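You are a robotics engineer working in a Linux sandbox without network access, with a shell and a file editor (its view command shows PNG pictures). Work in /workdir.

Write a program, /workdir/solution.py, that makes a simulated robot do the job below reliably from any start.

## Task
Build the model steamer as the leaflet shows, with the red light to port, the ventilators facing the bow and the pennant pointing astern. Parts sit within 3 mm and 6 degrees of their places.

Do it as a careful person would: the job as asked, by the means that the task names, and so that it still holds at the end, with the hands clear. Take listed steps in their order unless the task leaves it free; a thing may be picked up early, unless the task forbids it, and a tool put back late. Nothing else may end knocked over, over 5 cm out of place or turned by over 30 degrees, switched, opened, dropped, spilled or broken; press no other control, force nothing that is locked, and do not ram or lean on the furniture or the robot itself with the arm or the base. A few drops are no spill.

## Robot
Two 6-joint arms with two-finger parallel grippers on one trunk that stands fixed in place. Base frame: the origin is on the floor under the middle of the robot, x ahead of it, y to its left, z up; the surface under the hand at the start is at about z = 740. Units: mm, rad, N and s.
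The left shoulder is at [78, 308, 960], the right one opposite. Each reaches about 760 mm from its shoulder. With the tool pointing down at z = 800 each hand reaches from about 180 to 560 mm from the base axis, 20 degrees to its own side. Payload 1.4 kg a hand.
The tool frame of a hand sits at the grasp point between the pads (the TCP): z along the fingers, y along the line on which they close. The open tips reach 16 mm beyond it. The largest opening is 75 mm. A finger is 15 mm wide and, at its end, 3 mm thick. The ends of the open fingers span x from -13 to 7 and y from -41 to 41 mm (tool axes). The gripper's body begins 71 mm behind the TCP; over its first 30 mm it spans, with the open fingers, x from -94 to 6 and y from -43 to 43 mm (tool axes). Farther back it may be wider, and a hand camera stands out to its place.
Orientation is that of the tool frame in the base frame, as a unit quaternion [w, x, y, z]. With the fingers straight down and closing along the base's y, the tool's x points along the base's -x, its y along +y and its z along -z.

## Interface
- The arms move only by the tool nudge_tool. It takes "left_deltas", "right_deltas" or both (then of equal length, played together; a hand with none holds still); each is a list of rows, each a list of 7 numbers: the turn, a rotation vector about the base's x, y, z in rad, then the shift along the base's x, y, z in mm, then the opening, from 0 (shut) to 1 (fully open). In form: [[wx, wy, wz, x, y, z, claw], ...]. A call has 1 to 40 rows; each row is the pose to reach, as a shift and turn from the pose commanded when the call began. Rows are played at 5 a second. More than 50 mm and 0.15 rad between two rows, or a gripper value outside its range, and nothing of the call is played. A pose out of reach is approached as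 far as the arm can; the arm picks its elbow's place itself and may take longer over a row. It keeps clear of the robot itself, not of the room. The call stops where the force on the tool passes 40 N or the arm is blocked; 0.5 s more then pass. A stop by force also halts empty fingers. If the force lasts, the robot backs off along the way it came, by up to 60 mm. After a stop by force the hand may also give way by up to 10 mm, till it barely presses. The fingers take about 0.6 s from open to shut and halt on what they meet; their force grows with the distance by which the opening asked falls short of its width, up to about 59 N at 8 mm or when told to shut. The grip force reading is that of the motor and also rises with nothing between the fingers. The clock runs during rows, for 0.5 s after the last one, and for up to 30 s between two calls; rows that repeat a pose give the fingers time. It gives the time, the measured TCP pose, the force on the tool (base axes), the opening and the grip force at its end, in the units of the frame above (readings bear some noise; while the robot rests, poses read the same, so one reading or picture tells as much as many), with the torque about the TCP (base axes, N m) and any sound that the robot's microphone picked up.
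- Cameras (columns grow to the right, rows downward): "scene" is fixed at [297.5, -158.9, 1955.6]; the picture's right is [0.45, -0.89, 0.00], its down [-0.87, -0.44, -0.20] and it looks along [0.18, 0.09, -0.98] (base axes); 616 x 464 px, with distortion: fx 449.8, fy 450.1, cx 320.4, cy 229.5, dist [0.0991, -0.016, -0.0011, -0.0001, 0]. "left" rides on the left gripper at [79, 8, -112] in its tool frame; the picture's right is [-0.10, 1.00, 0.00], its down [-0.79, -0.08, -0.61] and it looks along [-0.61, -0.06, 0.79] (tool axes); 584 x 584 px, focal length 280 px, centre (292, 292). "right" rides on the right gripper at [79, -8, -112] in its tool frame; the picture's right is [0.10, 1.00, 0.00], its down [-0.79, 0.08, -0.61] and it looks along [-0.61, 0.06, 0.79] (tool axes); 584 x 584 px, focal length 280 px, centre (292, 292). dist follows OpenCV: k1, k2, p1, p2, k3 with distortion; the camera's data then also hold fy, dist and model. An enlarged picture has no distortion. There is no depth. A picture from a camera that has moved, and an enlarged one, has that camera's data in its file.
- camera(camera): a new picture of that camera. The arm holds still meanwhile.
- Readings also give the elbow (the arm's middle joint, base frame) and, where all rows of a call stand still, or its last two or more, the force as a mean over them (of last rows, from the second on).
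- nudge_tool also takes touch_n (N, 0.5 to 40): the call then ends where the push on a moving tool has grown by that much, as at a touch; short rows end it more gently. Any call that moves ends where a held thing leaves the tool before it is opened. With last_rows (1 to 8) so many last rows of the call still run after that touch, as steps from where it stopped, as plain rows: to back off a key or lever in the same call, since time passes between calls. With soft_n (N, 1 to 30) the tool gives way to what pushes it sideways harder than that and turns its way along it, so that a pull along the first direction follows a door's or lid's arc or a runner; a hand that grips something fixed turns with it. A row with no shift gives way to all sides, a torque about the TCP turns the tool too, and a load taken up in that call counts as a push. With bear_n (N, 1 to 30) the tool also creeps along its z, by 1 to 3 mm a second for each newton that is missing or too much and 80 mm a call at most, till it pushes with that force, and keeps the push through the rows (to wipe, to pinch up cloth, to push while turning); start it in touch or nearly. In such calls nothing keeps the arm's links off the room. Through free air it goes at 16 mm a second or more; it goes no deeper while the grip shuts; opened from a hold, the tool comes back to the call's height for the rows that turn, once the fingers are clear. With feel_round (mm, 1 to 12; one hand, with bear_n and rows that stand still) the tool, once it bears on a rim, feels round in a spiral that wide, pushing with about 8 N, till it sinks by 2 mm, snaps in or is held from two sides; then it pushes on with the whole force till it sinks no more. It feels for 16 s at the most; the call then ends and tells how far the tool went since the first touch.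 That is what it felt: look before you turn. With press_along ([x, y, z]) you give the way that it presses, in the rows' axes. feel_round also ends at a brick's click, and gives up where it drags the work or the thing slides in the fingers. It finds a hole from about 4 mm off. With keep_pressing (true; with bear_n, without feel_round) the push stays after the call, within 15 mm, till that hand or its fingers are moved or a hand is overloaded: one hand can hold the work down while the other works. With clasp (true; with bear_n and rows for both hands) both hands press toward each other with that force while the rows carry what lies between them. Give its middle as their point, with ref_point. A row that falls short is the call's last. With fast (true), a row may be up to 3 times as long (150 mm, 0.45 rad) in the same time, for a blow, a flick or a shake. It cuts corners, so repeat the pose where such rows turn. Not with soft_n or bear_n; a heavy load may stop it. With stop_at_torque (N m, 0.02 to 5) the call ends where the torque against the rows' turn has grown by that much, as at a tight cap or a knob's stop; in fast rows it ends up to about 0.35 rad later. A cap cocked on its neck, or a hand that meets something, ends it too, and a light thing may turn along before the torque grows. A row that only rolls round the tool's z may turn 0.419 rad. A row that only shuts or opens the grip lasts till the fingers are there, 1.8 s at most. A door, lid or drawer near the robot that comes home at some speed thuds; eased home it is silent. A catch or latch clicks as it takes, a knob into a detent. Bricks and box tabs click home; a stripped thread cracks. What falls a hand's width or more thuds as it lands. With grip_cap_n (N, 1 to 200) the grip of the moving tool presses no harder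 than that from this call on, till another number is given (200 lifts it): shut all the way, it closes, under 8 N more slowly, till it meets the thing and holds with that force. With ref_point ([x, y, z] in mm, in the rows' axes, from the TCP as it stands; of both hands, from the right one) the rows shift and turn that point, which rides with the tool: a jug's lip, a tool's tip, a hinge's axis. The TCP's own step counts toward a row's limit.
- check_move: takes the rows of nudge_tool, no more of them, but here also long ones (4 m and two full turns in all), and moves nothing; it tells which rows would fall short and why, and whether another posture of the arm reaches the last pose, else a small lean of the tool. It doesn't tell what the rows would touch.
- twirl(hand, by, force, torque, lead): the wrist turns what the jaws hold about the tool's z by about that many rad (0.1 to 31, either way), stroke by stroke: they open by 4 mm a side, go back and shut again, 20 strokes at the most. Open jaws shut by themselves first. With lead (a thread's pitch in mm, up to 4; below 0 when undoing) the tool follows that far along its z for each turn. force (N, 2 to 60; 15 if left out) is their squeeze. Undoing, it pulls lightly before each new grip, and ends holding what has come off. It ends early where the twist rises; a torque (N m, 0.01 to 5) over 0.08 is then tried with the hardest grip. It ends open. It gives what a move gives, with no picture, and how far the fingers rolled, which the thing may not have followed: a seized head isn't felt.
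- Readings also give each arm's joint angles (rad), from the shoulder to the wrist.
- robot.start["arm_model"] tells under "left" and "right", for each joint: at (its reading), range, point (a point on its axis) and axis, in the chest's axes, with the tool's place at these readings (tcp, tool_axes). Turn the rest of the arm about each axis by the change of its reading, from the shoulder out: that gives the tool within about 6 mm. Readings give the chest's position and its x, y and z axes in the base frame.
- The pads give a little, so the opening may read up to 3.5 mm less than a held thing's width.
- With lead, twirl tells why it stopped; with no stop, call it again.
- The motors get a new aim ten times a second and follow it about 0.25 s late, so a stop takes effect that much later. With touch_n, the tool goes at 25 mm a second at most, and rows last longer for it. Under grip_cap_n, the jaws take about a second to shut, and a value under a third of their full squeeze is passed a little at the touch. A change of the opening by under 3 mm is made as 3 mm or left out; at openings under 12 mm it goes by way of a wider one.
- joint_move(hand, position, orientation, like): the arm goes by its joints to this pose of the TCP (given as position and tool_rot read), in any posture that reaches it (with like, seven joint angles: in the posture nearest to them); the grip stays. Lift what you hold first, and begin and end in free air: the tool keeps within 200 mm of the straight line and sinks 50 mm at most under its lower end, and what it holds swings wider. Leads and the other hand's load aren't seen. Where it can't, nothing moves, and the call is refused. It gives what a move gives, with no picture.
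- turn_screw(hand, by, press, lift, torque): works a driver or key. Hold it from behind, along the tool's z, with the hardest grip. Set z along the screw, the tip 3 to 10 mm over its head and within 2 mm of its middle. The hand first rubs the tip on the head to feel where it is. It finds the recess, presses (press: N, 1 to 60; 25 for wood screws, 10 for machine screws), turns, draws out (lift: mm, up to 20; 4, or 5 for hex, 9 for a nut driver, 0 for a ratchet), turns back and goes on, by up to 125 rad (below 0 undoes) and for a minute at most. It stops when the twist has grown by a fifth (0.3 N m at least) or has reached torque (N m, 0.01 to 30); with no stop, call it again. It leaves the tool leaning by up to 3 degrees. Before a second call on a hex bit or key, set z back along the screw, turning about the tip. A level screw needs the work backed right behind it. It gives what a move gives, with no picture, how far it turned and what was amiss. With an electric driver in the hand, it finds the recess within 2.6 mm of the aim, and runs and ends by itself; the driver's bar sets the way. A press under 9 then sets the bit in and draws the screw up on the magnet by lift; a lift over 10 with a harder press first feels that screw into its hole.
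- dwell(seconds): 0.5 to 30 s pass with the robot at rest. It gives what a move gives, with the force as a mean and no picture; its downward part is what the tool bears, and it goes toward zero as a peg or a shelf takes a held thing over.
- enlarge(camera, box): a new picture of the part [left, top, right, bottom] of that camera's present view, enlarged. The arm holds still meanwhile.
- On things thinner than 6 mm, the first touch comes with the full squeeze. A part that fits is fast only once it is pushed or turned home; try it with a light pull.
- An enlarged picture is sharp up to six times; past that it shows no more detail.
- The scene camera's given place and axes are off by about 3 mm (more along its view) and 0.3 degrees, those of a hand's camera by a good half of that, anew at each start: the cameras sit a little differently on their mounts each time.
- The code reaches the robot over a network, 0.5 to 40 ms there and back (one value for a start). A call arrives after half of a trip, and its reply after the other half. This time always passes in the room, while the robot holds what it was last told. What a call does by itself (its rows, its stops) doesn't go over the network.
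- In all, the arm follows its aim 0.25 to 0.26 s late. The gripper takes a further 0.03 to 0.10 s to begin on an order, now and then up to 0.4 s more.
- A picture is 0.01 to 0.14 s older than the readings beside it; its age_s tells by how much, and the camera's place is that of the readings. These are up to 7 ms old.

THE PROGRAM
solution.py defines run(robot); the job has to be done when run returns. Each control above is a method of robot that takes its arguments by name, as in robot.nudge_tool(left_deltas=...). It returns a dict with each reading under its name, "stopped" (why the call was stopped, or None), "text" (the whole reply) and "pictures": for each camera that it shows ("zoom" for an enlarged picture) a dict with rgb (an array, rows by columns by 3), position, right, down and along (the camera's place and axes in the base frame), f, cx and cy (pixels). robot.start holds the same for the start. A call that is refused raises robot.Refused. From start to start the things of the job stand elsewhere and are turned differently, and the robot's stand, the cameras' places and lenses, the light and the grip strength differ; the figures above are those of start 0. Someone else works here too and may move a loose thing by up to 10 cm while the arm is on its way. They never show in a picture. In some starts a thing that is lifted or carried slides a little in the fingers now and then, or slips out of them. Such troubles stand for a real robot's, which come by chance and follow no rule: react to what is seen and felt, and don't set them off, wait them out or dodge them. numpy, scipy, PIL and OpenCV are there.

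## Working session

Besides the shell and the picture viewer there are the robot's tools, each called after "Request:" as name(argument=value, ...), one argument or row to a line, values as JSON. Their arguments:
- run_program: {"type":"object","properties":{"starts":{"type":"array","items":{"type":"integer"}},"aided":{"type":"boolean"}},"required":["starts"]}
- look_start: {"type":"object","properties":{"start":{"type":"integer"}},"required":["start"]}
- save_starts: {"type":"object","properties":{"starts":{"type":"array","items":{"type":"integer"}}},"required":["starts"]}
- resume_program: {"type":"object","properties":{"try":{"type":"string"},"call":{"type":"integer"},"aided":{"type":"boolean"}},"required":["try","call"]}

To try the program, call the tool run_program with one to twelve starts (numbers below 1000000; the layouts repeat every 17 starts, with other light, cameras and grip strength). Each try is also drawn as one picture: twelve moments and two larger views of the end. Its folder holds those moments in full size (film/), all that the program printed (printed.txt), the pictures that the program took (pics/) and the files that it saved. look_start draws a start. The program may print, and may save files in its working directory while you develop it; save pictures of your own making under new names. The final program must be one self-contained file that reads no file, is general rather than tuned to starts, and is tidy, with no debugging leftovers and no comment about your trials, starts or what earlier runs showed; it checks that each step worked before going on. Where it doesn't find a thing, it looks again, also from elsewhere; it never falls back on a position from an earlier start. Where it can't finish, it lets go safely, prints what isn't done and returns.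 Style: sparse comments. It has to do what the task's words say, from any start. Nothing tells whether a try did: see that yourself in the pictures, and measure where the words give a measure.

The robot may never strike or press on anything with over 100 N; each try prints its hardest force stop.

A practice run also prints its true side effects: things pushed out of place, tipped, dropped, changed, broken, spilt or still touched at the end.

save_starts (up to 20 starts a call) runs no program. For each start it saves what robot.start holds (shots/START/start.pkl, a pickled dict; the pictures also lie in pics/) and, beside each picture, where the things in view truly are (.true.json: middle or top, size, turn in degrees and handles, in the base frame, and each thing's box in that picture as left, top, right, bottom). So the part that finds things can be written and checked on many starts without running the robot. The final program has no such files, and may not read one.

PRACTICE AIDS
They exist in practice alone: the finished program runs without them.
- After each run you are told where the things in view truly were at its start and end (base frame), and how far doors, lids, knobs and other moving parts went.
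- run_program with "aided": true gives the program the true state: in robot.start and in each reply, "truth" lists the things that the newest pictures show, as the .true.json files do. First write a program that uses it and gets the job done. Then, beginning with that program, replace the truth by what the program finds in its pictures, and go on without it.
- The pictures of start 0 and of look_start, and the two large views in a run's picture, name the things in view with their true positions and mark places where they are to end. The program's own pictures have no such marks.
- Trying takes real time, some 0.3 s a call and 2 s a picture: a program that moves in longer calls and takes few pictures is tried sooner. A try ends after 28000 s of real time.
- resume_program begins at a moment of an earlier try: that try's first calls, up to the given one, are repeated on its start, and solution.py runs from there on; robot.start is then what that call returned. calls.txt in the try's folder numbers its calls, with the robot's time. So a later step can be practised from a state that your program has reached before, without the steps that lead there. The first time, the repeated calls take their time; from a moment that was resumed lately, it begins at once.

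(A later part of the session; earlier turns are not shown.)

```bash
cd /workdir; cat src/f_hand.py src/g_site.py src/h_find.py
```

```text
# ---------------------------------------------------------------- the hand, free space and grasps


class Hand:
    """The gripper's shape in tool axes."""

    def __init__(self):
        rings = [[(x, y, z) for x in (front, back) for y in (0, thick)] for z, front, back, thick in
                 ((16, 6.2, -5.3, 2.8), (1.6, 7.2, -18, 4.7), (-13.4, 8.2, -27.3, 6.7), (-40, 11, -44, 14.4))]
        blade = [np.array(a + b) for a, b in zip(rings, rings[1:])]
        root = [(x, y, z) for x, z, thick in ((11, -57, 19.5), (-60, -57, 19.5), (-60, -31, 13)) for y in (0, thick)]
        solids = [*blade[:2], np.array(rings[2] + root), box(-92, -58, 0, 24, -60, -41)]
        self.fingers, self.blades = ([Shape([(s * (1, side, 1), 'dark') for s in some], step) for side in (1, -1)]
                                     for some, step in ((solids, 1.2), (blade, 0.5)))
        for shape in self.blades:
            shape.length[(np.abs(shape.along[:, 2]) < 0.05) & (shape.edge[:, 2] < 15)] = 0
        palm = [(box(-94, 6, -43, 43, -101, -57), 'dark'), (rod(31, -200, -101, -44, 0, 12), 'dark')]
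        self.palm = Shape(palm, 2.5)
        self.body = Shape([*palm, (box(70, 102, -24, 24, -138, -106), 'dark'), (box(-14, 72, -12, 12, -132, -116), 'dark')], 2.5)
        finger = np.vstack([self.fingers[0].points, self.fingers[0].edge, self.fingers[0].skin])
        low = finger[:, 2] > -8
        self.tip = thinned(finger[low], 3.0)
        self.finger = np.vstack([self.tip, thinned(finger[~low], 8.0)])
        self.rest = thinned(np.vstack([self.body.points, self.body.edge, self.body.skin]), 14.0)

    def points(self, width):
        finger = self.finger + (0, width / 2, 0)
        return np.vstack([finger, finger * (1, -1, 1), self.rest])

    def corners(self, width):
        finger = self.fingers[0].points + (0, width / 2, 0)
        return np.vstack([finger, finger * (1, -1, 1), self.body.points])

    def from_trunk(self, Ts):
        """How far the hand, at each pose, stays ahead of the space that the robot keeps free around itself."""
        return (Ts[:, 0, :3] @ self.body.points.T).min(1) + Ts[:, 0, 3] - 150 + np.maximum(np.abs(Ts[:, 1, 3]) - 420, 0)

    def bodies(self, T, width, margin=0.0):
        fingers = [(f, T @ pose((0, s * width / 2, 0)), margin) for f, s in zip(self.fingers, (1, -1))]
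        return [*fingers, (self.palm, T, margin)]

    @staticmethod
    def pad_depth(x, z):
        """How far inside the outline of a finger a point lies."""
        return np.minimum(np.minimum(7.2 - x - 0.07 * z, 16 - z),
                          np.minimum(0.75 * (x + 5.3) - 0.66 * (z - 16), 0.85 * (x + 18) - 0.53 * (z - 1.6)))


class Room:
    """The heights of all that stands on the table, also swollen by several margins."""

    CELL, CORNER, SIZE = 1.5, np.array([60.0, -800.0]), (720, 1066)
    SWELL = (0, 1, 2, 3, 5, 8, 13)

    def __init__(self, bodies, seated=None):
        """Whatever a seated (shape, pose) slides over is left out."""
        heights = np.full(self.SIZE, MAT_TOP - MAT_THICK, np.float32)
        for shape, T in bodies:
            for points, planes in zip(shape.solids, shape.planes):
                self.add(heights, apply(T, points), planes @ inv(T))
        if seated:
            shape, T = seated
            covered = np.zeros(self.SIZE, np.float32)
            self.add(covered, apply(T, shape.solids[0]), shape.planes[0] @ inv(T))
            heights[covered > 0] = np.minimum(heights[covered > 0], T[2, 3])
        self.heights, self.levels = heights, []
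        for more in np.diff((0, *self.SWELL)):
            y, x = np.mgrid[-more:more + 1, -more:more + 1]
            heights = cv2.dilate(heights, (np.hypot(x, y) < more + 0.5).astype(np.uint8))
            self.levels.append(heights.ravel())

    def add(self, heights, points, planes):
        low = np.clip((points[:, :2].min(0) - self.CORNER) / self.CELL - 1, 0, self.SIZE).astype(int)
        high = np.clip((points[:, :2].max(0) - self.CORNER) / self.CELL + 2, 0, self.SIZE).astype(int)
        x, y = (self.CORNER[k] + self.CELL * np.arange(low[k], high[k]) for k in (0, 1))
        top, bottom = np.full((len(x), len(y)), points[:, 2].max()), -np.inf
        for a, b, c, d in planes:
            z = (0.4 * math.hypot(a, b) - d - a * x[:, None] - b * y) / (c if abs(c) > 1e-4 else 1e-4)
            top, bottom = (np.minimum(top, z), bottom) if c > -1e-4 else (top, np.maximum(bottom, z))
        patch = heights[low[0]:high[0], low[1]:high[1]]
        patch[:] = np.maximum(patch, np.where(top >= bottom, top, 0))

    def cells(self, P):
        i = np.clip((P[..., 0] - self.CORNER[0]) / self.CELL + 0.5, 0, self.SIZE[0] - 1).astype(np.int32)
        j = np.clip((P[..., 1] - self.CORNER[1]) / self.CELL + 0.5, 0, self.SIZE[1] - 1).astype(np.int32)
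        return i * self.SIZE[1] + j

    def hit(self, eye, ray, above):
        """Where a ray first comes within a height of what stands below it."""
        P = eye + np.outer(np.arange(40, 900, 1.5), unit(ray))
        below = P[:, 2] < self.heights.ravel()[self.cells(P)] + above
        return P[below.argmax() if below.any() else -1]

    def above(self, P):
        """For each set of points, their least height above whatever stands near them."""
        return (P[..., 2] - self.levels[-1][self.cells(P)]).min(-1)

    def clearance(self, Ts, points, steep=1.0):
        """The free margin around points carried at each pose, up to 19.5 mm; room beneath counts steep times."""
        out = np.empty(len(Ts))
        points = points.astype(np.float32)
        for first in range(0, len(Ts), 200):
            T = Ts[first:first + 200].astype(np.float32)
            P = points @ T[:, :3, :3].transpose(0, 2, 1) + T[:, None, :3, 3]
            cells = self.cells(P)
            out[first:first + 200] = np.max([np.minimum(max(n * self.CELL, 0.5), steep * (P[..., 2] - level[cells]).min(1))
                                             for n, level in zip(self.SWELL, self.levels)], 0)
        return out


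class Grasps:
    """Ways to pinch a part: the tool's poses in the part's axes, the widths, and a cost for flimsiness."""

    def __init__(self, found):
        self.T, self.width, self.cost = (np.array(column) for column in zip(*found))

    def only(self, chosen):
        return Grasps(zip(self.T[chosen], self.width[chosen], self.cost[chosen]))


def judge_pinch(P, mass_centre, hand, most_skew):
    """The middle, the width and the cost of pinching points P, given in tool axes; None if that is unsound."""
    depth = hand.pad_depth(P[:, 0], P[:, 2])
    inner, near = P[depth > 0.3], P[depth > -2.2]
    if len(inner) < 10:
        return None
    low, high = inner[:, 1].min(), inner[:, 1].max()
    middle, width = (low + high) / 2, high - low
    beyond = max(low - near[:, 1].min(), near[:, 1].max() - high)
    if beyond > 1.8 or width < 4:
        return None
    one, other = inner[inner[:, 1] < low + 0.5][:, ::2], inner[inner[:, 1] > high - 0.5][:, ::2]
    skew = norm(np.maximum(np.maximum(one.min(0) - other.max(0), other.min(0) - one.max(0)), 0)) / width
    behind = P[P[:, 2] < -36][::3] - (0, middle, 0)
    if skew > most_skew or len(behind) and hand.body.distance(behind, 6.0).min() < 6:
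        return None
    patch = norm(one.std(0)) + norm(other.std(0))
    contact = (one.mean(0) + other.mean(0)) / 2
    overhang, margin = norm(contact - mass_centre[::2]), hand.pad_depth(*contact)
    return middle, width, (6 * skew + (3 + overhang / 8) / (1 + patch) + 4 * max(0, 1 - margin / 4.5) + beyond
                           + max(0, width - 60) / 6)


def pinches(kind, hand, turns, anchors, most_skew, up):
    """For each turn of the hand (with its cost): the soundest pinch, and sound ones that keep the hand far off."""
    pad_spots = np.array([(0.5, 0, 12), (-4, 0, 10), (0, 0, 8), (-9, 0, 4), (-1.5, 0, 3), (-4, 0, -2), (2.8, 0, 12), (3, 0, 6)])
    surface = thinned(np.vstack([kind.shape.edge, kind.shape.skin]), max(0.8, kind.shape.radius / 45))
    found = []
    for R, extra in turns:
        turned, sound = surface @ R, []
        for anchor in anchors @ R:
            close = turned[(norm((turned - anchor)[:, ::2], axis=1) < 45) | (turned[:, 2] < anchor[2] - 30)]
            for origin in anchor - pad_spots:
                grasp = judge_pinch(close - origin, kind.mass_centre @ R - origin, hand, most_skew)
                if grasp and grasp[1] < kind.widest:
                    sound.append((pose(R @ (origin + (0, grasp[0], 0)), R), grasp[1], grasp[2] + extra))
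        likings = [(0, 0, 0), 0.15 * up, 0.8 * up, 3 * up, -0.3 * R[:, 2], -0.5 * up * np.sign(R[:, 2] @ up)] if sound else []
        found += [sound[i] for i in {np.argmin([cost - T[:3, 3] @ liking for T, _, cost in sound]) for liking in likings}]
    return found


def find_grasps(kind, hand):
    """Pinches across the part's sides."""
    pitches = [*range(-168, -100, 12), *range(-96, 97, 6), *range(108, 181, 12)]
    turns = [(rz(turn * DEG) @ rx(lean * DEG) @ ry(math.pi - pitch * DEG), abs(lean) / 4 + (lean / 14) ** 2)
             for turn, lean, pitch in itertools.product(kind.pinch_turns, kind.leans, pitches) if not lean or -40 < pitch < 80]
    return pinches(kind, hand, turns, kind.pinch_at, 0.3, UP)


def rough_grasps(kind, hand, T):
    """Level pinches from all sides of a part that has fallen over; it may turn as the fingers shut."""
    turns = [(T[:3, :3].T @ tool((0, 0, 0), yaw * DEG, pitch * DEG)[:3, :3], 4.0)
             for yaw in range(0, 360, 10) for pitch in range(-24, 55, 12)]
    return pinches(kind, hand, turns, np.array([kind.mass_centre, kind.shape.centre + 1.2 * T[2, :3]]), 0.75, T[2, :3])


# ---------------------------------------------------------------- what stands on the table, and moving among it


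class Part:
    def __init__(self, name, kind, T):
        self.name, self.kind, self.shape, self.T = name, kind, kind.shape, T
        self.step, self.refused = None, False

    def middle(self):
        return apply(self.T, self.shape.centre)


class Site:
    """The ship, the parts and the two arms."""

    def __init__(self, robot):
        self.robot, self.hand, self.kinds, self.odds = robot, Hand(), make_kinds(), colour_odds()
        self.slipway, self.belly, self.easel = Shape(slipway(), 1.2), Shape(belly(), 8), Shape(easel(), 20)
        self.unknown = Shape([(box(-600, 600, -300, 300, 0, 85), 'dark'), (box(200, 380, -270, -210, 0, 160), 'dark')], 50)
        self.ship_parts = Shape(trim(), 8)
        self.arms = [Arm(robot, hand, self.hand) for hand in ('left', 'right')]
        self.ship, self.parts, self.surveyed = None, [], False
        self.scene, self.surveys, self.mislaid, self.pinches = None, 0, [], {}
        self.failed, self.stopovers = {name: [] for name in self.kinds}, dict.fromkeys(self.kinds, 0)
        watch(self)  #D

    def other(self, arm):
        return self.arms[1 - self.arms.index(arm)]

    def grasps(self, part):
        """The ways to pinch a part; those like ones that have failed cost more."""
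        if part.name not in self.pinches:
            self.pinches[part.name] = find_grasps(part.kind, self.hand)
        rough = rough_grasps(part.kind, self.hand, part.T) if part.T[2, 2] < 0.98 and part in self.lying() else []
        grasps = Grasps(self.pinches[part.name] + rough)
        for T in self.failed[part.name]:
            unlike = norm(grasps.T[:, None, :3, :3] - part.kind.same[:, :3, :3] @ T[:3, :3], axis=(2, 3)).min(1)
            grasps.cost += 4 * np.exp(-(unlike / 0.3) ** 2)
        return grasps

    def carrier(self, step):
        """The shape and the pose of what a step's part sits on."""
        name = LEAFLET[step][1]
        if name is None:
            return self.slipway, self.ship
        return next(((p.shape, p.T) for p in self.parts if p.name == name and p.step is not None), None)

    def seat(self, step):
        _, _, offset, turn, _ = LEAFLET[step]
        return self.carrier(step)[1] @ pose(offset, rz(turn * DEG))

    def fixtures(self):
        return [(self.slipway, self.ship), *[(p.shape, p.T) for p in self.parts if p.step is not None]]

    def lying(self, but=None):
        held = [arm.held for arm in self.arms]
        return [p for p in self.parts if p is not but and p not in held]

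    def room(self, but=None, surveyed=False, step=None):
        if self.ship is None:
            return Room([])
        fast = [self.slipway, self.easel] + [self.unknown] * (not (self.surveyed or surveyed))
        return Room([*[(shape, self.ship) for shape in fast], *[(p.shape, p.T) for p in self.lying(but)]],
                    None if step is None else (but.shape, self.seat(step)))

    def blockers(self, arm, but=(), fixtures=True):
        """All that may hide something from a camera."""
        bodies = [(p.shape, p.T, 0.5) for p in self.lying() if p not in but and (fixtures or p.step is None)]
        bodies += [(self.belly, self.ship, 0.0)] + [(self.slipway, self.ship, -0.3)] * fixtures
        if arm and arm.held and arm.held not in but:
            bodies.append((arm.held.shape, arm.pose() @ arm.grip, 1.0))
        return bodies

    def carried(self, arm, width):
        points = self.hand.points(width)
        if arm.held:
            points = np.vstack([points, apply(arm.grip, thinned(arm.held.shape.edge, 6.0))])
        return points

    def travel(self, arm, goal, room, opening=None):
        """Moves an arm to joint angles by the shortest of several ways that keeps clear of everything."""
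        if np.isnan(goal).any():
            raise Trouble('out of reach')
        if not arm.in_step or np.abs(arm.q - arm.aim).max() > 2.5 * DEG:
            arm.jump(np.clip(arm.q, LOWEST, HIGHEST))
        points = self.carried(arm, arm.width if opening is None else max(opening, arm.width))
        start, best = arm.q, None
        raises = np.array([(0, 0), (7, 0), (14, 0), (24, 0), (36, 0), (24, 20), (40, 25), (55, 25)]) * DEG
        ups = [np.array([0, -back, fold, 0, 0, 0]) for back, fold in raises]
        ways = [[start, *np.clip([start + a, goal + b], LOWEST, HIGHEST), goal] for a in ups for b in ups]
        ends = room.clearance(np.array([arm.pose(start), arm.pose(goal)]), points)
        for way in sorted(ways, key=lambda way: norm(np.diff(way, axis=0), axis=1).sum()):
            qs = np.array([start, *arm.rows(way, 12.0)])
            Ts = np.array([arm.pose(q) for q in qs])
            gone = np.r_[0, np.cumsum(norm(np.diff(Ts[:, :3, 3], axis=0), axis=1))]
            wanted = np.minimum(19, np.minimum(ends[0] - 1.6 + 0.2 * gone, ends[1] - 1.6 + 0.2 * (gone[-1] - gone)))
            ahead, under = self.hand.from_trunk(Ts), room.above(arm.limb(qs))
            lack = max((wanted - room.clearance(Ts, points)).max(),
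                       *[(min(0, a[0], a[-1]) - a.min()) / 4 for a in (ahead, under)])
            if best is None or lack < best[0] - 0.5:
                best = lack, way
            if lack <= 0:
                break
        if best[0] > 10:
            raise Trouble('no free way')
        note('  travel lack', round(best[0], 1)) if best[0] > 2 else 0  #D
        arm.follow(best[1][1:], opening=opening)

    def park(self, arm, room=None):
        q = unchain(inv(arm.foot) @ tool((180, 560 * arm.side, 1040), 62 * DEG * arm.side, 15 * DEG))
        if np.abs(arm.q - q).max() > 5 * DEG:
            self.travel(arm, q, room or self.room())

    def viewpoint(self, arm, target, distance, room, tilt=15, turn=0):
        """Joint angles that show the target from about that far, with the tool tilted and turned about so."""
        radial = math.atan2(*(target - arm.foot[:3, 3])[1::-1])
        sight = unit(np.array([-0.2, 0, 1]))
        options = np.array(list(itertools.product((0.7, 0.85, 1, 1.2, 1.4), range(-30, 61, 10), range(-80, 81, 20))))
        Ts = np.array([tool(target, radial + b * DEG, a * DEG) @ pose(-arm.mount[:3, 3] - sight * distance * k)
                       for k, a, b in options])
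        qs = arm.solve(Ts)
        cost = 6 * np.abs(options[:, 0] - 1) + np.abs(options[:, 1] - tilt) / 15 + np.abs(options[:, 2] - turn) / 30
        good = np.flatnonzero((leeway(qs) > 3) & (np.hypot(*(Ts[:, :2, 3] - arm.foot[:2, 3]).T) > 150) & (Ts[:, 0, 3] > 190))
        good = good[room.clearance(Ts[good], self.carried(arm, OPEN)) > 19]
        if not len(good):
            raise Trouble('no place to look from')
        return qs[good[cost[good].argmin()]]


# ---------------------------------------------------------------- finding the ship and the parts


def level(T, z):
    return pose((*T[:2, 3], z), rz(yaw_of(T)))


def find_ship(site, pics):
    """The ship's pose from the green board in pictures of the scene camera, and that camera's true pose."""
    x, y = np.mgrid[100:1100:3.0, -800:800:3.0]
    green = np.zeros(x.shape, np.uint8)
    for pic in pics:
        uv = pic.project(np.dstack([x, y, np.full_like(x, MAT_TOP)]))[0]
        r, g, b = (pic.sample(uv) * pic.inside(uv)[..., None]).transpose(2, 0, 1)
        green |= cv2.morphologyEx(((g > 1.17 * r + 2) & (g > 1.03 * b)).astype(np.uint8), cv2.MORPH_OPEN, np.ones((4, 4)))
    size = (round((MAT[1] - MAT[0]) / 3), round((MAT[3] - MAT[2]) / 3))
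    guesses = []
    for angle in range(0, 180, 2):
        turn = cv2.getRotationMatrix2D((x.shape[1] / 2, x.shape[0] / 2), angle, 1) + [[0, 0, 50], [0, 0, 150]]
        turned = cv2.warpAffine(green.astype(np.float32), turn, (x.shape[1] + 100, x.shape[0] + 300))
        score = sum(cv2.boxFilter(turned, -1, (size[0] + k, size[1] + k), normalize=False) for k in (-6, -3, 0))
        _, most, _, at = cv2.minMaxLoc(score)
        column, row = cv2.invertAffineTransform(turn) @ (*at, 1)
        guesses.append((most, pose((100 + 3 * row, -800 + 3 * column, MAT_TOP), rz((90 - angle) * DEG))))
    middle = max(guesses, key=lambda guess: guess[0])[1]
    fits = []
    for turn, shift in itertools.product((0, math.pi), (0, -15, 15)):
        T = middle @ pose(R=rz(turn)) @ pose((shift, -(MAT[2] + MAT[3]) / 2, 0))
        fit = align(pics, [(site.slipway, T)], T[:3, 3], spread((0.3, 0.3, 3), (15, 15, 5)), [(site.belly, T, 0.0)], 20)
        fits.append((fit.support, fit.move @ T))
    support, seen = max(fits, key=lambda fit: fit[0])
    ship = level(seen, MAT_TOP)
    return ship, ship @ inv(seen) @ pics[0].T, support


def view_centre(site, pic):
    """The point of the ship or the table that the middle of a picture shows."""
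    ray, eye = unit(pic.rays(pic.size * (0.5, 0.35))), pic.T[:3, 3]
    return eye + ray * np.clip((eye[2] - MAT_TOP - 40) / max(-ray[2], 0.1), 100, 500)


def sight(site, arm, pics, bodies, pivot, own, blockers, reach=3.0, start=None):
    """Fits bodies, themselves doubtful by own, to an arm's pictures."""
    return align(pics, bodies, pivot, np.linalg.inv(arm.doubt(pivot) + own), blockers, reach, start)


def accept(arm, pics, fit, pivot, own):
    """Shares out a fitted motion between the arm's belief and the bodies; gives the bodies' share."""
    doubt, before = arm.doubt(pivot), arm.camera()
    share = doubt @ np.linalg.solve(doubt + own, motion(fit.move, pivot))
    arm.learn(inv(twist(share, pivot)) @ before, pivot, np.linalg.solve(np.eye(6) + fit.info @ own, fit.info))
    for pic in pics:
        arm.mount_picture(pic)
    return arm.camera() @ inv(before) @ fit.move


def vague(turn, shift, R=np.eye(3)):
    return np.linalg.inv(spread(turn, shift, R))


def orient(site, arm, pics):
    """Tells the arm where it is from the ship in its pictures, the widest first."""
    pivot, own = view_centre(site, pics[0]), vague(0.05, 0.15)
    bodies, blockers = site.fixtures(), site.blockers(arm, fixtures=False)
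    unsure = math.sqrt(np.trace(arm.doubt(pivot)[:3, :3])) / DEG
    starts, pixel = [None], norm(pivot - pics[0].T[:3, 3]) / pics[0].f
    if unsure > 1.2:
        wrist = apply(arm.pose(), -WRIST_TO_TCP)
        starts += [motion(twist(np.r_[w, 0, 0, 0], wrist), pivot) for w in best_turns(pics[0], bodies, wrist, blockers, min(12, 2.5 * unsure))]
    fits = [sight(site, arm, pics[:1], bodies, pivot, own, blockers, 12 * pixel, start) for start in starts]
    fit = max(fits, key=lambda fit: fit.support * fit.count ** 0.25)
    if len(pics) > 1:
        fit = sight(site, arm, pics, bodies, pivot, own, blockers, 3 * pixel, motion(fit.move, pivot))
    x = motion(fit.move, pivot)
    surprise = x @ np.linalg.solve(arm.doubt(pivot) + own, x)
    good = fit.count > 40 and fit.support > (0.35 if surprise < 25 else 0.55)
    mark('orient', support=fit.support, count=fit.count, surprise=surprise, x=x, good=good)  #D
    note('  orient', round(fit.support, 2), fit.count, round(surprise), good) if surprise > 25 or not good and fit.count > 40 else 0  #D
    if good:
        accept(arm, pics, fit, pivot, own)
    return good


def find_fingers(site, arm, pics):
    """Tells the arm how its camera sits, from the open fingers in its pictures."""
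    T = arm.pose()
    bodies = [(blade, T @ pose((-0.9, side * (arm.width / 2 + 0.2), -0.6))) for blade, side in zip(site.hand.blades, (1, -1))]
    prior = np.linalg.inv(arm.doubt(T[:3, 3], False))
    for pic in pics:
        pic.hand = []
    fit = align(pics[:1], bodies, T[:3, 3], prior, reach=4.5)
    fit = align(pics, bodies, T[:3, 3], prior, reach=1.2, start=motion(fit.move, T[:3, 3]))
    if fit.support > 0.3:
        info = np.linalg.solve(np.eye(6) + fit.info @ vague(0.4, 0.3), fit.info)
        arm.learn(inv(fit.move) @ pics[0].T, T[:3, 3], info, False)
    for pic in pics:
        arm.mount_picture(pic)
    note('fingers', arm.hand, round(fit.support, 2), arm.error[arm.MOUNT][3:])  #D
    return fit.support > 0.3
```

```bash
cd /workdir; cat src/i_search.py src/j_plan.py
```

```text
# ---------------------------------------------------------------- searching for the parts


SHADES = [np.arange(-1.4, 1.9, 0.03), np.arange(-1.7, 0.9, 0.03), np.arange(2.3, 5.62, 0.08)]


def colour_odds():
    """For each colour, its odds against the bare table or mat at every shade: first off the table, then on it."""
    like = np.array([-0.5 * sum(((axis - m) / v).astype(np.float32) ** 2 for axis, m, v in zip(np.ix_(*SHADES), mean, vary)).ravel()
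                     - math.log(np.prod(vary)) for mean, vary in COLOURS.values()])
    bare = np.maximum(like[[-4, -3, -1]].max(0), 0.5)
    return np.hstack([(np.clip(like - np.maximum(bare, like[-2] - glare), -3, 3) * 40).astype(np.int8) for glare in (20, 1)])


class View:
    """A picture, what hid the table in it, and the shade of each pixel."""

    HIDDEN, ELSEWHERE, ON_TABLE, ON_MAT = range(4)

    def __init__(self, site, pic):
        self.pic, self.odds = pic, site.odds
        self.scale = pic.f / norm(view_centre(site, pic) - pic.T[:3, 3])
        self.open = np.ones(pic.size[::-1], np.uint8)
        self.paint(apply(site.ship, box(*TABLE, -10, -10)), self.ON_TABLE)
        self.paint(apply(site.ship, box(*MAT, 0, 0)), self.ON_MAT)
        self.cover([(site.belly, site.ship), (site.easel, site.ship), (site.ship_parts, site.ship)], self.ELSEWHERE)
        self.cover([body[:2] for body in pic.fingers()])
        logs = np.log(pic.rgb + np.float32(6))
        feature = np.dstack([logs[..., 0] - logs[..., 1], logs[..., 2] - logs[..., 1], logs.mean(2)])
        casts = np.vstack([np.zeros((300, 3)), *[feature[::6, ::6][self.open[::6, ::6] == where] - COLOURS[colour][0]
                                                 for where, colour in ((self.ON_TABLE, 'wood'), (self.ON_MAT, 'mat'))]])
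        feature -= np.clip(np.median(casts[norm(casts[:, :2], axis=1) < 0.17], 0), -0.15, 0.15).astype(np.float32)
        bins = [np.round((feature[..., k] - axis[0]) / (axis[1] - axis[0])).astype(int) for k, axis in enumerate(SHADES)]
        self.shade = np.ravel_multi_index([self.open == self.ON_TABLE, *bins], (2, *map(len, SHADES)), 'clip').astype(np.int32)

    def paint(self, points, value):
        depth = (points - self.pic.T[:3, 3]) @ self.pic.T[:3, 2] - 20
        cut = [(points[i] * depth[j] - points[j] * depth[i]) / (depth[j] - depth[i])
               for i in np.flatnonzero(depth <= 0) for j in np.flatnonzero(depth > 0)]
        points = np.array([*points[depth > 0], *cut])
        if len(points) > 2:
            corners = cv2.convexHull(np.round(self.pic.project(points)[0]).astype(np.int32))
            cv2.fillConvexPoly(self.open, corners, value)
            cv2.polylines(self.open, [corners], True, value, 3)

    def cover(self, bodies, value=HIDDEN):
        for shape, T in bodies:
            for points in shape.solids:
                self.paint(apply(T, points), value)

    def match(self, shape, Ts, chosen):
        """For each pose: the pixels that speak for it less those against, the open pixels, and all its pixels."""
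        pic = self.pic
        R = Ts[:, :3, :3].transpose(0, 2, 1)
        P = shape.skin[chosen] @ R + Ts[:, None, :3, 3]
        uv, depth = pic.project(P)
        facing = ((pic.T[:3, 3] - P) * (shape.skin_normal[chosen] @ R)).sum(2)
        area = np.maximum(facing, 0) * pic.f ** 2 / np.maximum(depth, 30) ** 3
        u, v = np.clip(uv + 0.5, 0, pic.size - 1).astype(int).transpose(2, 0, 1)
        seen = area * pic.inside(uv, 0) * (self.open[v, u] != self.HIDDEN)
        return (seen * self.odds[shape.skin_colour[chosen], self.shade[v, u]]).sum(1) / 120, seen.sum(1), area.sum(1)

    def seeds(self, kind):
        """Pixels around which the kind's colours gather, and how strongly."""
        shape = kind.shape
        shares = np.bincount(shape.skin_colour, 1.2 + shape.skin_normal[:, 2])
        shares = shares / shares.sum()
        blur = self.scale * np.sort(shape.high - shape.low)[1:].mean() / 3.5
        shrink = max(1, int(blur / 2.5))
        found = 0
        for colour in np.flatnonzero(shares > 0.04):
            dense = cv2.blur(np.maximum(self.odds[colour][self.shade], 0) * (self.open >= self.ON_TABLE) / np.float32(120), (shrink, shrink))
            near, far = (cv2.GaussianBlur(dense[::shrink, ::shrink], (0, 0), k * blur / shrink) for k in (1, 3))
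            found = found + np.sqrt(shares[colour] * np.clip(near - 0.7 * far, 0, shares[colour]))
        peaks = np.argwhere((found >= cv2.dilate(found, np.ones((9, 9)))) & (found > 0.22))
        return [(found[v, u], np.array([u, v]) * shrink) for v, u in peaks]


def best_views(views, shape, T, count):
    """The views that show most of a body, each from another place."""
    seen = [view.match(shape, T[None], slice(0, 200))[1:] for view in views]
    chosen = []
    for i in np.argsort([-part[0] ** 2 / max(whole[0], 1e-6) for part, whole in seen]):
        fresh = all(view.pic.f != views[i].pic.f or norm(view.pic.T - views[i].pic.T) > 5 for view in chosen)
        if fresh and len(chosen) < count and seen[i][0][0] > 0.4 * seen[i][1][0] > 0:
            chosen.append(views[i])
    return chosen


def laid(kind, Rs, places, ground):
    """Poses with these turns, the middle over these places, lowered onto the ground."""
    Ts = np.tile(np.eye(4), (len(Rs), 1, 1))
    Ts[:, :3, :3] = Rs
    Ts[:, :2, 3] = places - (Rs @ kind.shape.centre)[:, :2]
    P = kind.rim @ Rs.transpose(0, 2, 1) + Ts[:, None, :3, 3]
    Ts[:, 2, 3] = (ground.heights.ravel()[ground.cells(P)] - P[..., 2]).max(1)
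    return Ts


def guesses(site, views, kind, place, ray, ground):
    """For each way of lying, the poses near a line of sight in which the kind's colours match the views best."""
    shape, yaws = kind.shape, [rz(a * DEG) for a in range(0, 360, 15)]
    groups = [[R @ rest[:3, :3] for R in yaws[:1 if kind.round and abs(rest[2, 2]) > 0.99 else None]] for rest in kind.rests]
    x, y, _ = apply(inv(site.ship), place)
    for distance, outward in ((x - MAT[0], 180), (MAT[1] - x, 0), (y - MAT[2], -90), (MAT[3] - y, 90)):
        if abs(distance) < shape.radius:
            turn = site.ship[:3, :3] @ rz(outward * DEG)
            steepest = min(30 * DEG, 16 / shape.radius)
            groups += [[turn @ ry(k * steepest) @ turn.T @ R for R in groups[0]] for k in (0.5, 1)]
    views = best_views(views, shape, pose(place - shape.centre), 2)
    step, found = 0.22 * shape.radius, []
    grid = np.array(list(itertools.product((-2, -1, 0, 1, 2), repeat=2))) * step
    moves = np.array(list(itertools.product((-1, 0, 1), repeat=3)))
    for Rs in groups if views else []:
        height = apply(laid(kind, np.array(Rs[:1]), place[:2], ground)[0], shape.centre)[2]
        middle = place + ray * (height - place[2]) / ray[2]
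        Rs, places = np.repeat(Rs, len(grid), 0), np.tile(middle[:2] + grid, (len(Rs), 1))
        for size, keep, samples in ((0.5, 6, 80), (0.3, 4, 250), (0.2, 3, 400), (0.1, 3, 400), (0, 2, 400)):
            Ts = laid(kind, Rs, places, ground)
            scores = sum(view.match(shape, Ts, slice(0, samples))[0] for view in views)
            best = []
            for i in np.argsort(-scores)[:150]:
                if len(best) < keep and not (best and kind.apart(Ts[i], Ts[best]).min() < 0.4 * shape.radius):
                    best.append(i)
            spins = np.array([rz(m * size * 15 * DEG) for m in moves[:, 2]])
            Rs, places = (spins @ Rs[best, None]).reshape(-1, 3, 3), (places[best, None] + moves[:, :2] * size * step).reshape(-1, 2)
        found += [(scores[i] + 1e9 * (not found), Ts[i]) for i in best]
    return [T for score, T in sorted(found, key=lambda guess: -guess[0])[:7] if score > 0]


class Find:
    """A pose of a part, refined on the views, and how well they bear it out."""

    def __init__(self, site, views, name, T):
        shape = site.kinds[name].shape
        self.name, self.score, self.sure, self.T = name, -np.inf, False, T
        views, blockers = best_views(views, shape, T, 3), site.blockers(None)
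        if not views:
            return
        middle = apply(T, shape.centre)
        self.T = align([view.pic for view in views], [(shape, T)], middle, spread((4, 4, 10), (4, 4, 1.5)), blockers,
                       np.clip(shape.radius / 5, 3.5, 9), most=150, finest=3 / views[0].scale).move @ T
        sums = []
        for view in views:
            fit = align([view.pic], [(shape, self.T)], middle, spread(0.3, 0.7), blockers, 0, most=150, finest=max(0.5, 2.5 / view.scale))
            eye, T = view.pic.T[:3, 3], fit.move @ self.T
            own = np.flatnonzero(unhidden(eye, apply(T, shape.skin[:400]), [(shape, T, 0.0)]))
            shown = own[unhidden(eye, apply(T, shape.skin[own]), blockers)]
            areas = np.r_[view.match(shape, T[None], shown)[:2]], view.match(shape, T[None], own)[2]
            sums.append([*np.r_[areas] * shape.patch * max(1, len(shape.skin) / 400), fit.count * fit.support, fit.count])
        good, seen, whole, hits, count = np.array(sums).T
        self.colour, self.support = good.sum() / max(seen.sum(), 1), hits.sum() / max(count.sum(), 1)
        self.score = (good.sum() + 0.3 * seen.sum()) * self.support * (1 + 0.25 * self.T[2, 2])
        self.sure = self.colour > 0.1 and self.support > 0.45 and (seen / np.maximum(whole, 1)).max() > 0.55


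def candidates(site, views, name, ground):
    kind = site.kinds[name]
    starts, tried = [], []
    if name in RACK_HOLES:
        starts += [site.ship @ pose(RACK_HOLES[name], rz(a * DEG)) for a in range(0, 360, 360 if kind.round else 45)]
    seeds = [(strength * view.scale ** 0.15, view, uv) for view in views for strength, uv in view.seeds(kind)]
    for _, view, uv in sorted(seeds, key=lambda seed: -seed[0]):
        ray = view.pic.rays(uv)
        place = ground.hit(view.pic.T[:3, 3], ray, min(kind.shape.centre[2], 20))
        if len(tried) < 4 and all(norm(place - other) > 0.7 * kind.shape.radius + 5 for other in tried):
            tried.append(place)
            starts += guesses(site, views, kind, place, ray, ground)
    return [find for find in (Find(site, views, name, T) for T in starts) if find.sure]


def discover(site, views, names):
    """Finds parts of these names in the views, the most evident first; adds them to the site."""
    names = list(names)
    ground = site.room(surveyed=True)
    for view in views:
        view.cover([(p.shape, p.T) for p in site.lying()])
    for wanted in (BIG, set(names), set(names)):
        finds = [find for name in set(names) & set(wanted) for find in candidates(site, views, name, ground)]
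        while finds:
            best = max(finds, key=lambda find: find.score)
            part = Part(best.name, site.kinds[best.name], best.T)
            part.find = best
            site.parts.append(part)
            names.remove(best.name)
            for view in views:
                view.cover([(part.shape, part.T)])
            finds = [find for find in finds if find is not best and find.name in names]
            near = [norm(find.T[:3, 3] - part.T[:3, 3]) < 2 * part.shape.radius + 60 for find in finds]
            finds = [Find(site, views, find.name, find.T) if again else find for find, again in zip(finds, near)]
            finds = [find for find in finds if find.sure]
    return names


# ---------------------------------------------------------------- choosing the hand, the grasp and where to change grasp

BACK = 45.0
HOVER = 22.0


class Station:
    """A pose in which a part can stay, how far it slides into it, and the cost of each arm and grasp there."""

    def __init__(self, T, lead=0.0, toll=0.0, step=None):
        self.T, self.lead, self.toll, self.step = T, lead, toll, step
        self.drop = 0.0 if step is None else np.clip(lead - 5, 0, 8)
        self.after = self
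        self.exact, self.cost, self.turn, self.free = False, None, None, None


class Stop:
    """The part's pose at one end of a move, and how wide the hand opens there."""

    def __init__(self, part, station, grasps, arm, g):
        self.station, self.turn, self.free = station, part.kind.same[station.turn[arm, g]], station.free[arm, g]
        self.T, self.cost = station.T @ self.turn, station.cost[arm, g]
        self.opening = np.clip(grasps.width[g] + np.clip(self.free + 1.5, 4, 18), 13, OPEN)


class Move:
    def __init__(self, site, part, grasps, arm, g, start, goal, cost):
        self.part, self.arm, self.grasp, self.width, self.cost = part, site.arms[arm], grasps.T[g], grasps.width[g], cost
        self.start, self.goal = (Stop(part, station, grasps, arm, g) for station in (start, goal))


def reach_cost(site, arm, Ts, station):
    """How awkward these tool poses are, with the ways to them along the fingers and from above."""
    spare = leeway(arm.solve(Ts))
    ok = spare > 1.5
    near = Ts[ok]
    back, raised = near @ pose((0, 0, -BACK)), arm.solve(pose((0, 0, station.lead + HOVER / 2)) @ near)
    least = np.min([spare[ok], leeway(arm.solve(back)) + 1, leeway(raised) + 1], 0)
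    camera = near[:, 2, :3] @ arm.mount[:3, 3]
    from_trunk = site.hand.from_trunk(back)
    cost = np.full(spare.shape, np.inf)
    cost[ok] = np.where((least > 1.5) & (from_trunk > 0), 1 + near[:, 2, 2], np.inf)
    wishes = ((12, least, 6), (80, camera, 60), (30, from_trunk, 25), (66, np.nan_to_num(raised[:, 2]) / DEG, 10 if station.lead > 5 else 24))
    cost[ok] += sum((np.maximum(0, wanted - have) / unit) ** 2 for wanted, have, unit in wishes)
    return cost


def rate(site, part, station, grasps, room=None):
    """Fills in a station's costs; without the room, only the table or the mat counts as an obstacle."""
    Ts = (station.T @ part.kind.same)[:, None] @ grasps.T
    floor = MAT_TOP - MAT_THICK if room else min(MAT_TOP, apply(station.T, part.shape.points)[:, 2].min())
    widths, free = np.ceil(grasps.width / 2) * 2, np.zeros(Ts.shape[:2])
    for width in np.unique(widths):
        some = Ts[:, widths == width]
        free[:, widths == width] = 3 * ((some[..., 2, :3] @ site.hand.corners(width + 2).T).min(-1) + some[..., 2, 3] + station.drop - floor)
    costs = np.full((2, *free.shape), np.inf)
    for arm, cost in zip(site.arms, costs):
        cost[free > 1] = reach_cost(site, arm, Ts[free > 1], station)
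    for width in np.unique(widths) if room else ():
        for back in (0, 15, BACK):
            wanted = np.isfinite(costs.min(0)) & (widths == width) & (free > 0.4)
            some = pose((0, 0, station.drop)) @ Ts[wanted] @ pose((0, 0, -back))
            free[wanted] = np.minimum(free[wanted], 0.1 * back + room.clearance(some, site.hand.points(width + 2), 3))
    costs += np.where(free > 0.4, (np.maximum(0, 12 - free) / 3.5) ** 2 + 4 * (free < 1), np.inf)
    for arm, cost in zip(site.arms, costs) if room else ():
        cost[np.isfinite(cost)] += np.where(room.above(arm.limb(arm.solve(Ts[np.isfinite(cost)]))) > 0, 0, np.inf)
    station.cost, station.turn, station.exact = costs.min(1), costs.argmin(1), room is not None
    station.free = free[station.turn, np.arange(len(widths))]


def free_spots(site, kind, room, T, raised):
    """Stations where the part can lie as in the pose T, on the table or raised on the ship: the roomiest, well apart."""
    X, Y = (np.mgrid[-190:191:5.0, -30:1:5.0] if raised else np.mgrid[-480:481:15.0, -270:10:15.0]).reshape(2, -1)
    middle = apply(T, kind.mass_centre) * (1, 1, 0)
    places = apply(site.ship, np.c_[X, Y, 0 * X]) * (1, 1, 0)
    points = thinned(apply(T, kind.rim) * (1, 1, 0), kind.shape.radius / 6) - middle
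    core = np.vstack([points * min(1.3, 0.3 + 14 / kind.shape.radius), box(-8, 8, -8, 8, 0, 0)])
    under = room.heights.ravel()[room.cells(places[:, None] + core)]
    places[:, 2] = under.max(1)
    places = places[(np.ptp(under, axis=1) < 0.5) & ((places[:, 2] > MAT_TOP + 1) == raised) & (places[:, 2] < MAT_TOP + 110)]
    if not len(places):
        return []
    spare = room.clearance(np.array([pose(place + UP) for place in places]), points, 100)
    others = norm(places[:, None] - [p.middle() for p in site.parts], axis=2)
    spare += (spare > 19) * np.minimum(np.sort(others, 1)[:, 1], 90) / 5
    found = []
    for i in np.argsort(-spare):
        if spare[i] > 7 and len(found) < 12 and all(norm(places[i, :2] - other.T[:2, 3]) > 75 for other in found):
            found.append(Station(shifted(T, places[i] - middle), 0, ((38 - spare[i]) / 20) ** 2 + 4 * raised))
    return found


def sockets(site, part):
    """The pegs and holes that take a part, with their depths."""
    family = next((names for names in (RACK_HOLES, ('red light', 'green light')) if part.name in names), [part.name])
    found = [(site.seat(k), row[4], row[0]) for k, row in enumerate(LEAFLET) if row[0] in family and site.carrier(k)]
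    found += [(site.ship @ pose(hole), 20, name) for name, hole in RACK_HOLES.items() if name in family]
    return [(T, lead, name) for T, lead, name in found if name != 'flagstaff' or part.name == name]


def stopovers(site, part, room, thorough):
    """Places where a part can be set down and taken again."""
    kind, found = part.kind, []
    turns = [pose(R=rz(a * DEG)) for a in range(0, 360, 30)]
    own = turns[:max(1, 12 // len(kind.same))]
    for T, lead, name in sockets(site, part) if kind.round or not kind.pegs_apart else []:
        if all(norm((T - other.T)[:2, 3]) > 8 for other in site.lying(part)):
            found += [Station(T @ turn, lead, (name != part.name) + (T[2, 3] > MAT_TOP + 30)) for turn in own]
    for k, rest in enumerate(kind.rests):
        tipping, on_end = kind.tipping(rest), abs(rest[2, 2]) > 0.99
        if (tipping < 10 * DEG and (on_end or not kind.round)) or (k and part.T[2, 2] > 0.75 and not thorough):
            continue
        for T in [turn @ rest for turn in (own if on_end else turns)]:
            spots = free_spots(site, kind, room, T, False)
            spots += free_spots(site, kind, room, T, True) if thorough and not k else []
            for station in spots:
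                station.toll += 3 * bool(k)
                rocks = thorough and tipping > 15 * DEG and (on_end or not kind.round) and station.T[2, 3] < MAT_TOP + 60
                found += [station, *(tipped(site, kind, station, tipping) if rocks else [])]
    return found


def tipped(site, kind, station, tipping):
    """Stations at which the part is let go on its edge, so that it rocks down onto its face."""
    found = []
    radials = [math.atan2(*(station.T[:3, 3] - arm.foot[:3, 3])[1::-1]) for arm in site.arms]
    ways = [a + b for a in radials for b in (0, math.pi)]
    if not kind.round:
        side = min(station.T[:3, :2].T, key=lambda axis: abs(axis[2]))
        ways = [math.atan2(side[1], side[0]) + k * math.pi / 2 for k in range(4)]
    for way in ways:
        move = twist(np.r_[rz(way)[:, 1] * min(0.6 * tipping, 22 * DEG), 0, 0, 0], station.T[:3, 3])
        rise = apply(station.T, kind.shape.points)[:, 2].min() - apply(move @ station.T, kind.shape.points)[:, 2].min()
        found.append(Station(shifted(move @ station.T, UP * rise), 0, station.toll + 3))
        found[-1].after = station
    return found


def lead_of(site, part):
    """How far a part has to rise to come free."""
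    rises = [T[2, 3] + lead - part.T[2, 3] for T, lead, _ in sockets(site, part) if norm((T - part.T)[:2, 3]) < 6]
    return max([0, *rises]) + 3


def cheapest(site, part, start, seat, stations, grasps, room, toll):
    """The first leg of the cheapest way from start to seat: where it ends, the arm and grasp, and the whole cost."""
    stations = [seat, *stations]
    after = [stations.index(station.after) for station in stations]
    tolls = np.array([toll + station.toll for station in stations])
    for _ in range(80):
        costs = np.array([station.cost for station in stations])
        value = np.r_[0, np.full(len(stations) - 1, np.inf)]
        for _ in range(4):
            onward = costs + value[:, None, None] + grasps.cost
            value[1:] = ((costs + onward.min(0)).min((1, 2))[after] + tolls)[1:]
        chain, here = [], start
        while here is not seat and len(chain) < 5:
            total = here.cost + onward
            k, *index = np.unravel_index(total.argmin(), total.shape)
            chain.append((stations[k], index, total.min()))
            here = stations[k].after
        rough = {end for station, _, _ in chain for end in (station, station.after) if not end.exact}
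        if np.isinf(chain[0][2]):
            break
        if not rough:
            return chain[0]
        for station in rough:
            rate(site, part, station, grasps, room)
    return None


def departure(site, part, room):
    """The grasps for a part and its present station; for a part in hand, that grasp is the only one there."""
    grasps, start = site.grasps(part), Station(part.T, lead_of(site, part))
    for k, arm in enumerate(site.arms):
        if arm.held is part:
            own = in_hand(arm)
            grasps = Grasps(own + list(zip(grasps.T, grasps.width, grasps.cost)))
            size = (2, len(grasps.cost))
            start.cost, start.turn, start.free = np.full(size, np.inf), np.zeros(size, int), np.zeros(size)
            start.cost[k, :len(own)] = 0
            return grasps, start
    rate(site, part, start, grasps, room)
    return grasps, start


def in_hand(arm):
    """The present grasp, also as if the part could be set down a little askew."""
    G = inv(arm.grip)
    across = unit(G[:3, 1] * (1, 1, 0))
    most = 3 if arm.held.kind.pegs_apart else 6
    return [(pose(R=rotmat((a * across + b * np.cross(UP, across)) * DEG)) @ G, arm.width + 1, 0.15 * (a * a + b * b))
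            for a in range(-most, most + 1, 3) for b in range(-most, most + 1, 3) if a * a + b * b < 1.3 * most ** 2]


def narrowed(grasps, stations):
    """The best grasps for each of these stations and a sample of the others; the stations keep only those."""
    rng = np.random.default_rng(0)
    keep = [rng.permutation(len(grasps.cost))[:150]]
    for row in (row for station in stations for row in station.cost + grasps.cost):
        good = np.argsort(row)[:np.isfinite(row).sum()]
        keep += [good[:15], rng.permutation(good[:400])[:45], rng.permutation(good)[:30]]
    keep = np.unique(np.concatenate(keep))
    for station in stations:
        station.cost, station.turn, station.free = (a[:, keep] for a in (station.cost, station.turn, station.free))
    return grasps.only(keep)


def plan(site, part, step):
    """The first move on the cheapest way of a part to its seat."""
    room, seat = site.room(but=part, step=step), Station(site.seat(step), LEAFLET[step][4], step=step)
    grasps, start = departure(site, part, room)
    rate(site, part, seat, grasps, room)
    toll, least = 4 + 3 * site.stopovers[part.name], sum((s.cost + grasps.cost).min() for s in (start, seat))
    if np.isinf(least):
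        return None
    best = cheapest(site, part, start, seat, [], grasps, room, toll)
    if best is None or best[2] > least + toll + 1:
        grasps = narrowed(grasps, [start, seat])
        for thorough in (False, True):
            stations = stopovers(site, part, room, thorough)
            for station in stations:
                rate(site, part, station, grasps)
            best = cheapest(site, part, start, seat, stations, grasps, room, toll) or best
            if best and best[2] < least + 2 * toll + 6:
                break
    return best and Move(site, part, grasps, *best[1], start, best[0], best[2])


def plan_aside(site, part, away_from=None):
    """A move of a part to a free spot."""
    room = site.room(but=part)
    grasps, start = departure(site, part, room)
    grasps = narrowed(grasps, [start])
    stations = [station for station in stopovers(site, part, room, part.T[2, 2] < 0.75) if station.T[2, 3] < MAT_TOP + 70
                and (away_from is None or norm(station.T[:3, 3] - away_from) > 110 + part.shape.radius)]
    for station in stations:
        rate(site, part, station, grasps)
    for _ in range(60 if stations else 0):
        totals = np.array([start.cost + station.cost + grasps.cost + station.toll for station in stations])
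        k, *index = np.unravel_index(totals.argmin(), totals.shape)
        if stations[k].exact and np.isfinite(totals.min()):
            return Move(site, part, grasps, *index, start, stations[k], totals.min())
        rate(site, part, stations[k], grasps, room)
    return None


def revised(site, move):
    """The move for the part as it really sits in the hand, down to the seat if there is room; None if it is too hard now."""
    part, old, k = move.part, move.goal.station, site.arms.index(move.arm)
    room, grasps, options = site.room(but=part, step=old.step), Grasps(in_hand(move.arm)), []
    for drop in {0.0, old.drop}:
        station = Station(old.T, old.lead, old.toll, old.step)
        station.drop, station.after = drop, old.after
        rate(site, part, station, grasps, room)
        costs = station.cost[k] + grasps.cost
        options.append(Move(site, part, grasps, k, costs.argmin(), station, station, costs.min() + 0.8 * bool(drop)))
    best = min(options, key=lambda option: option.cost)
    best.goal.cost = move.goal.cost
    return best if best.cost < move.goal.cost + 7 else None
```

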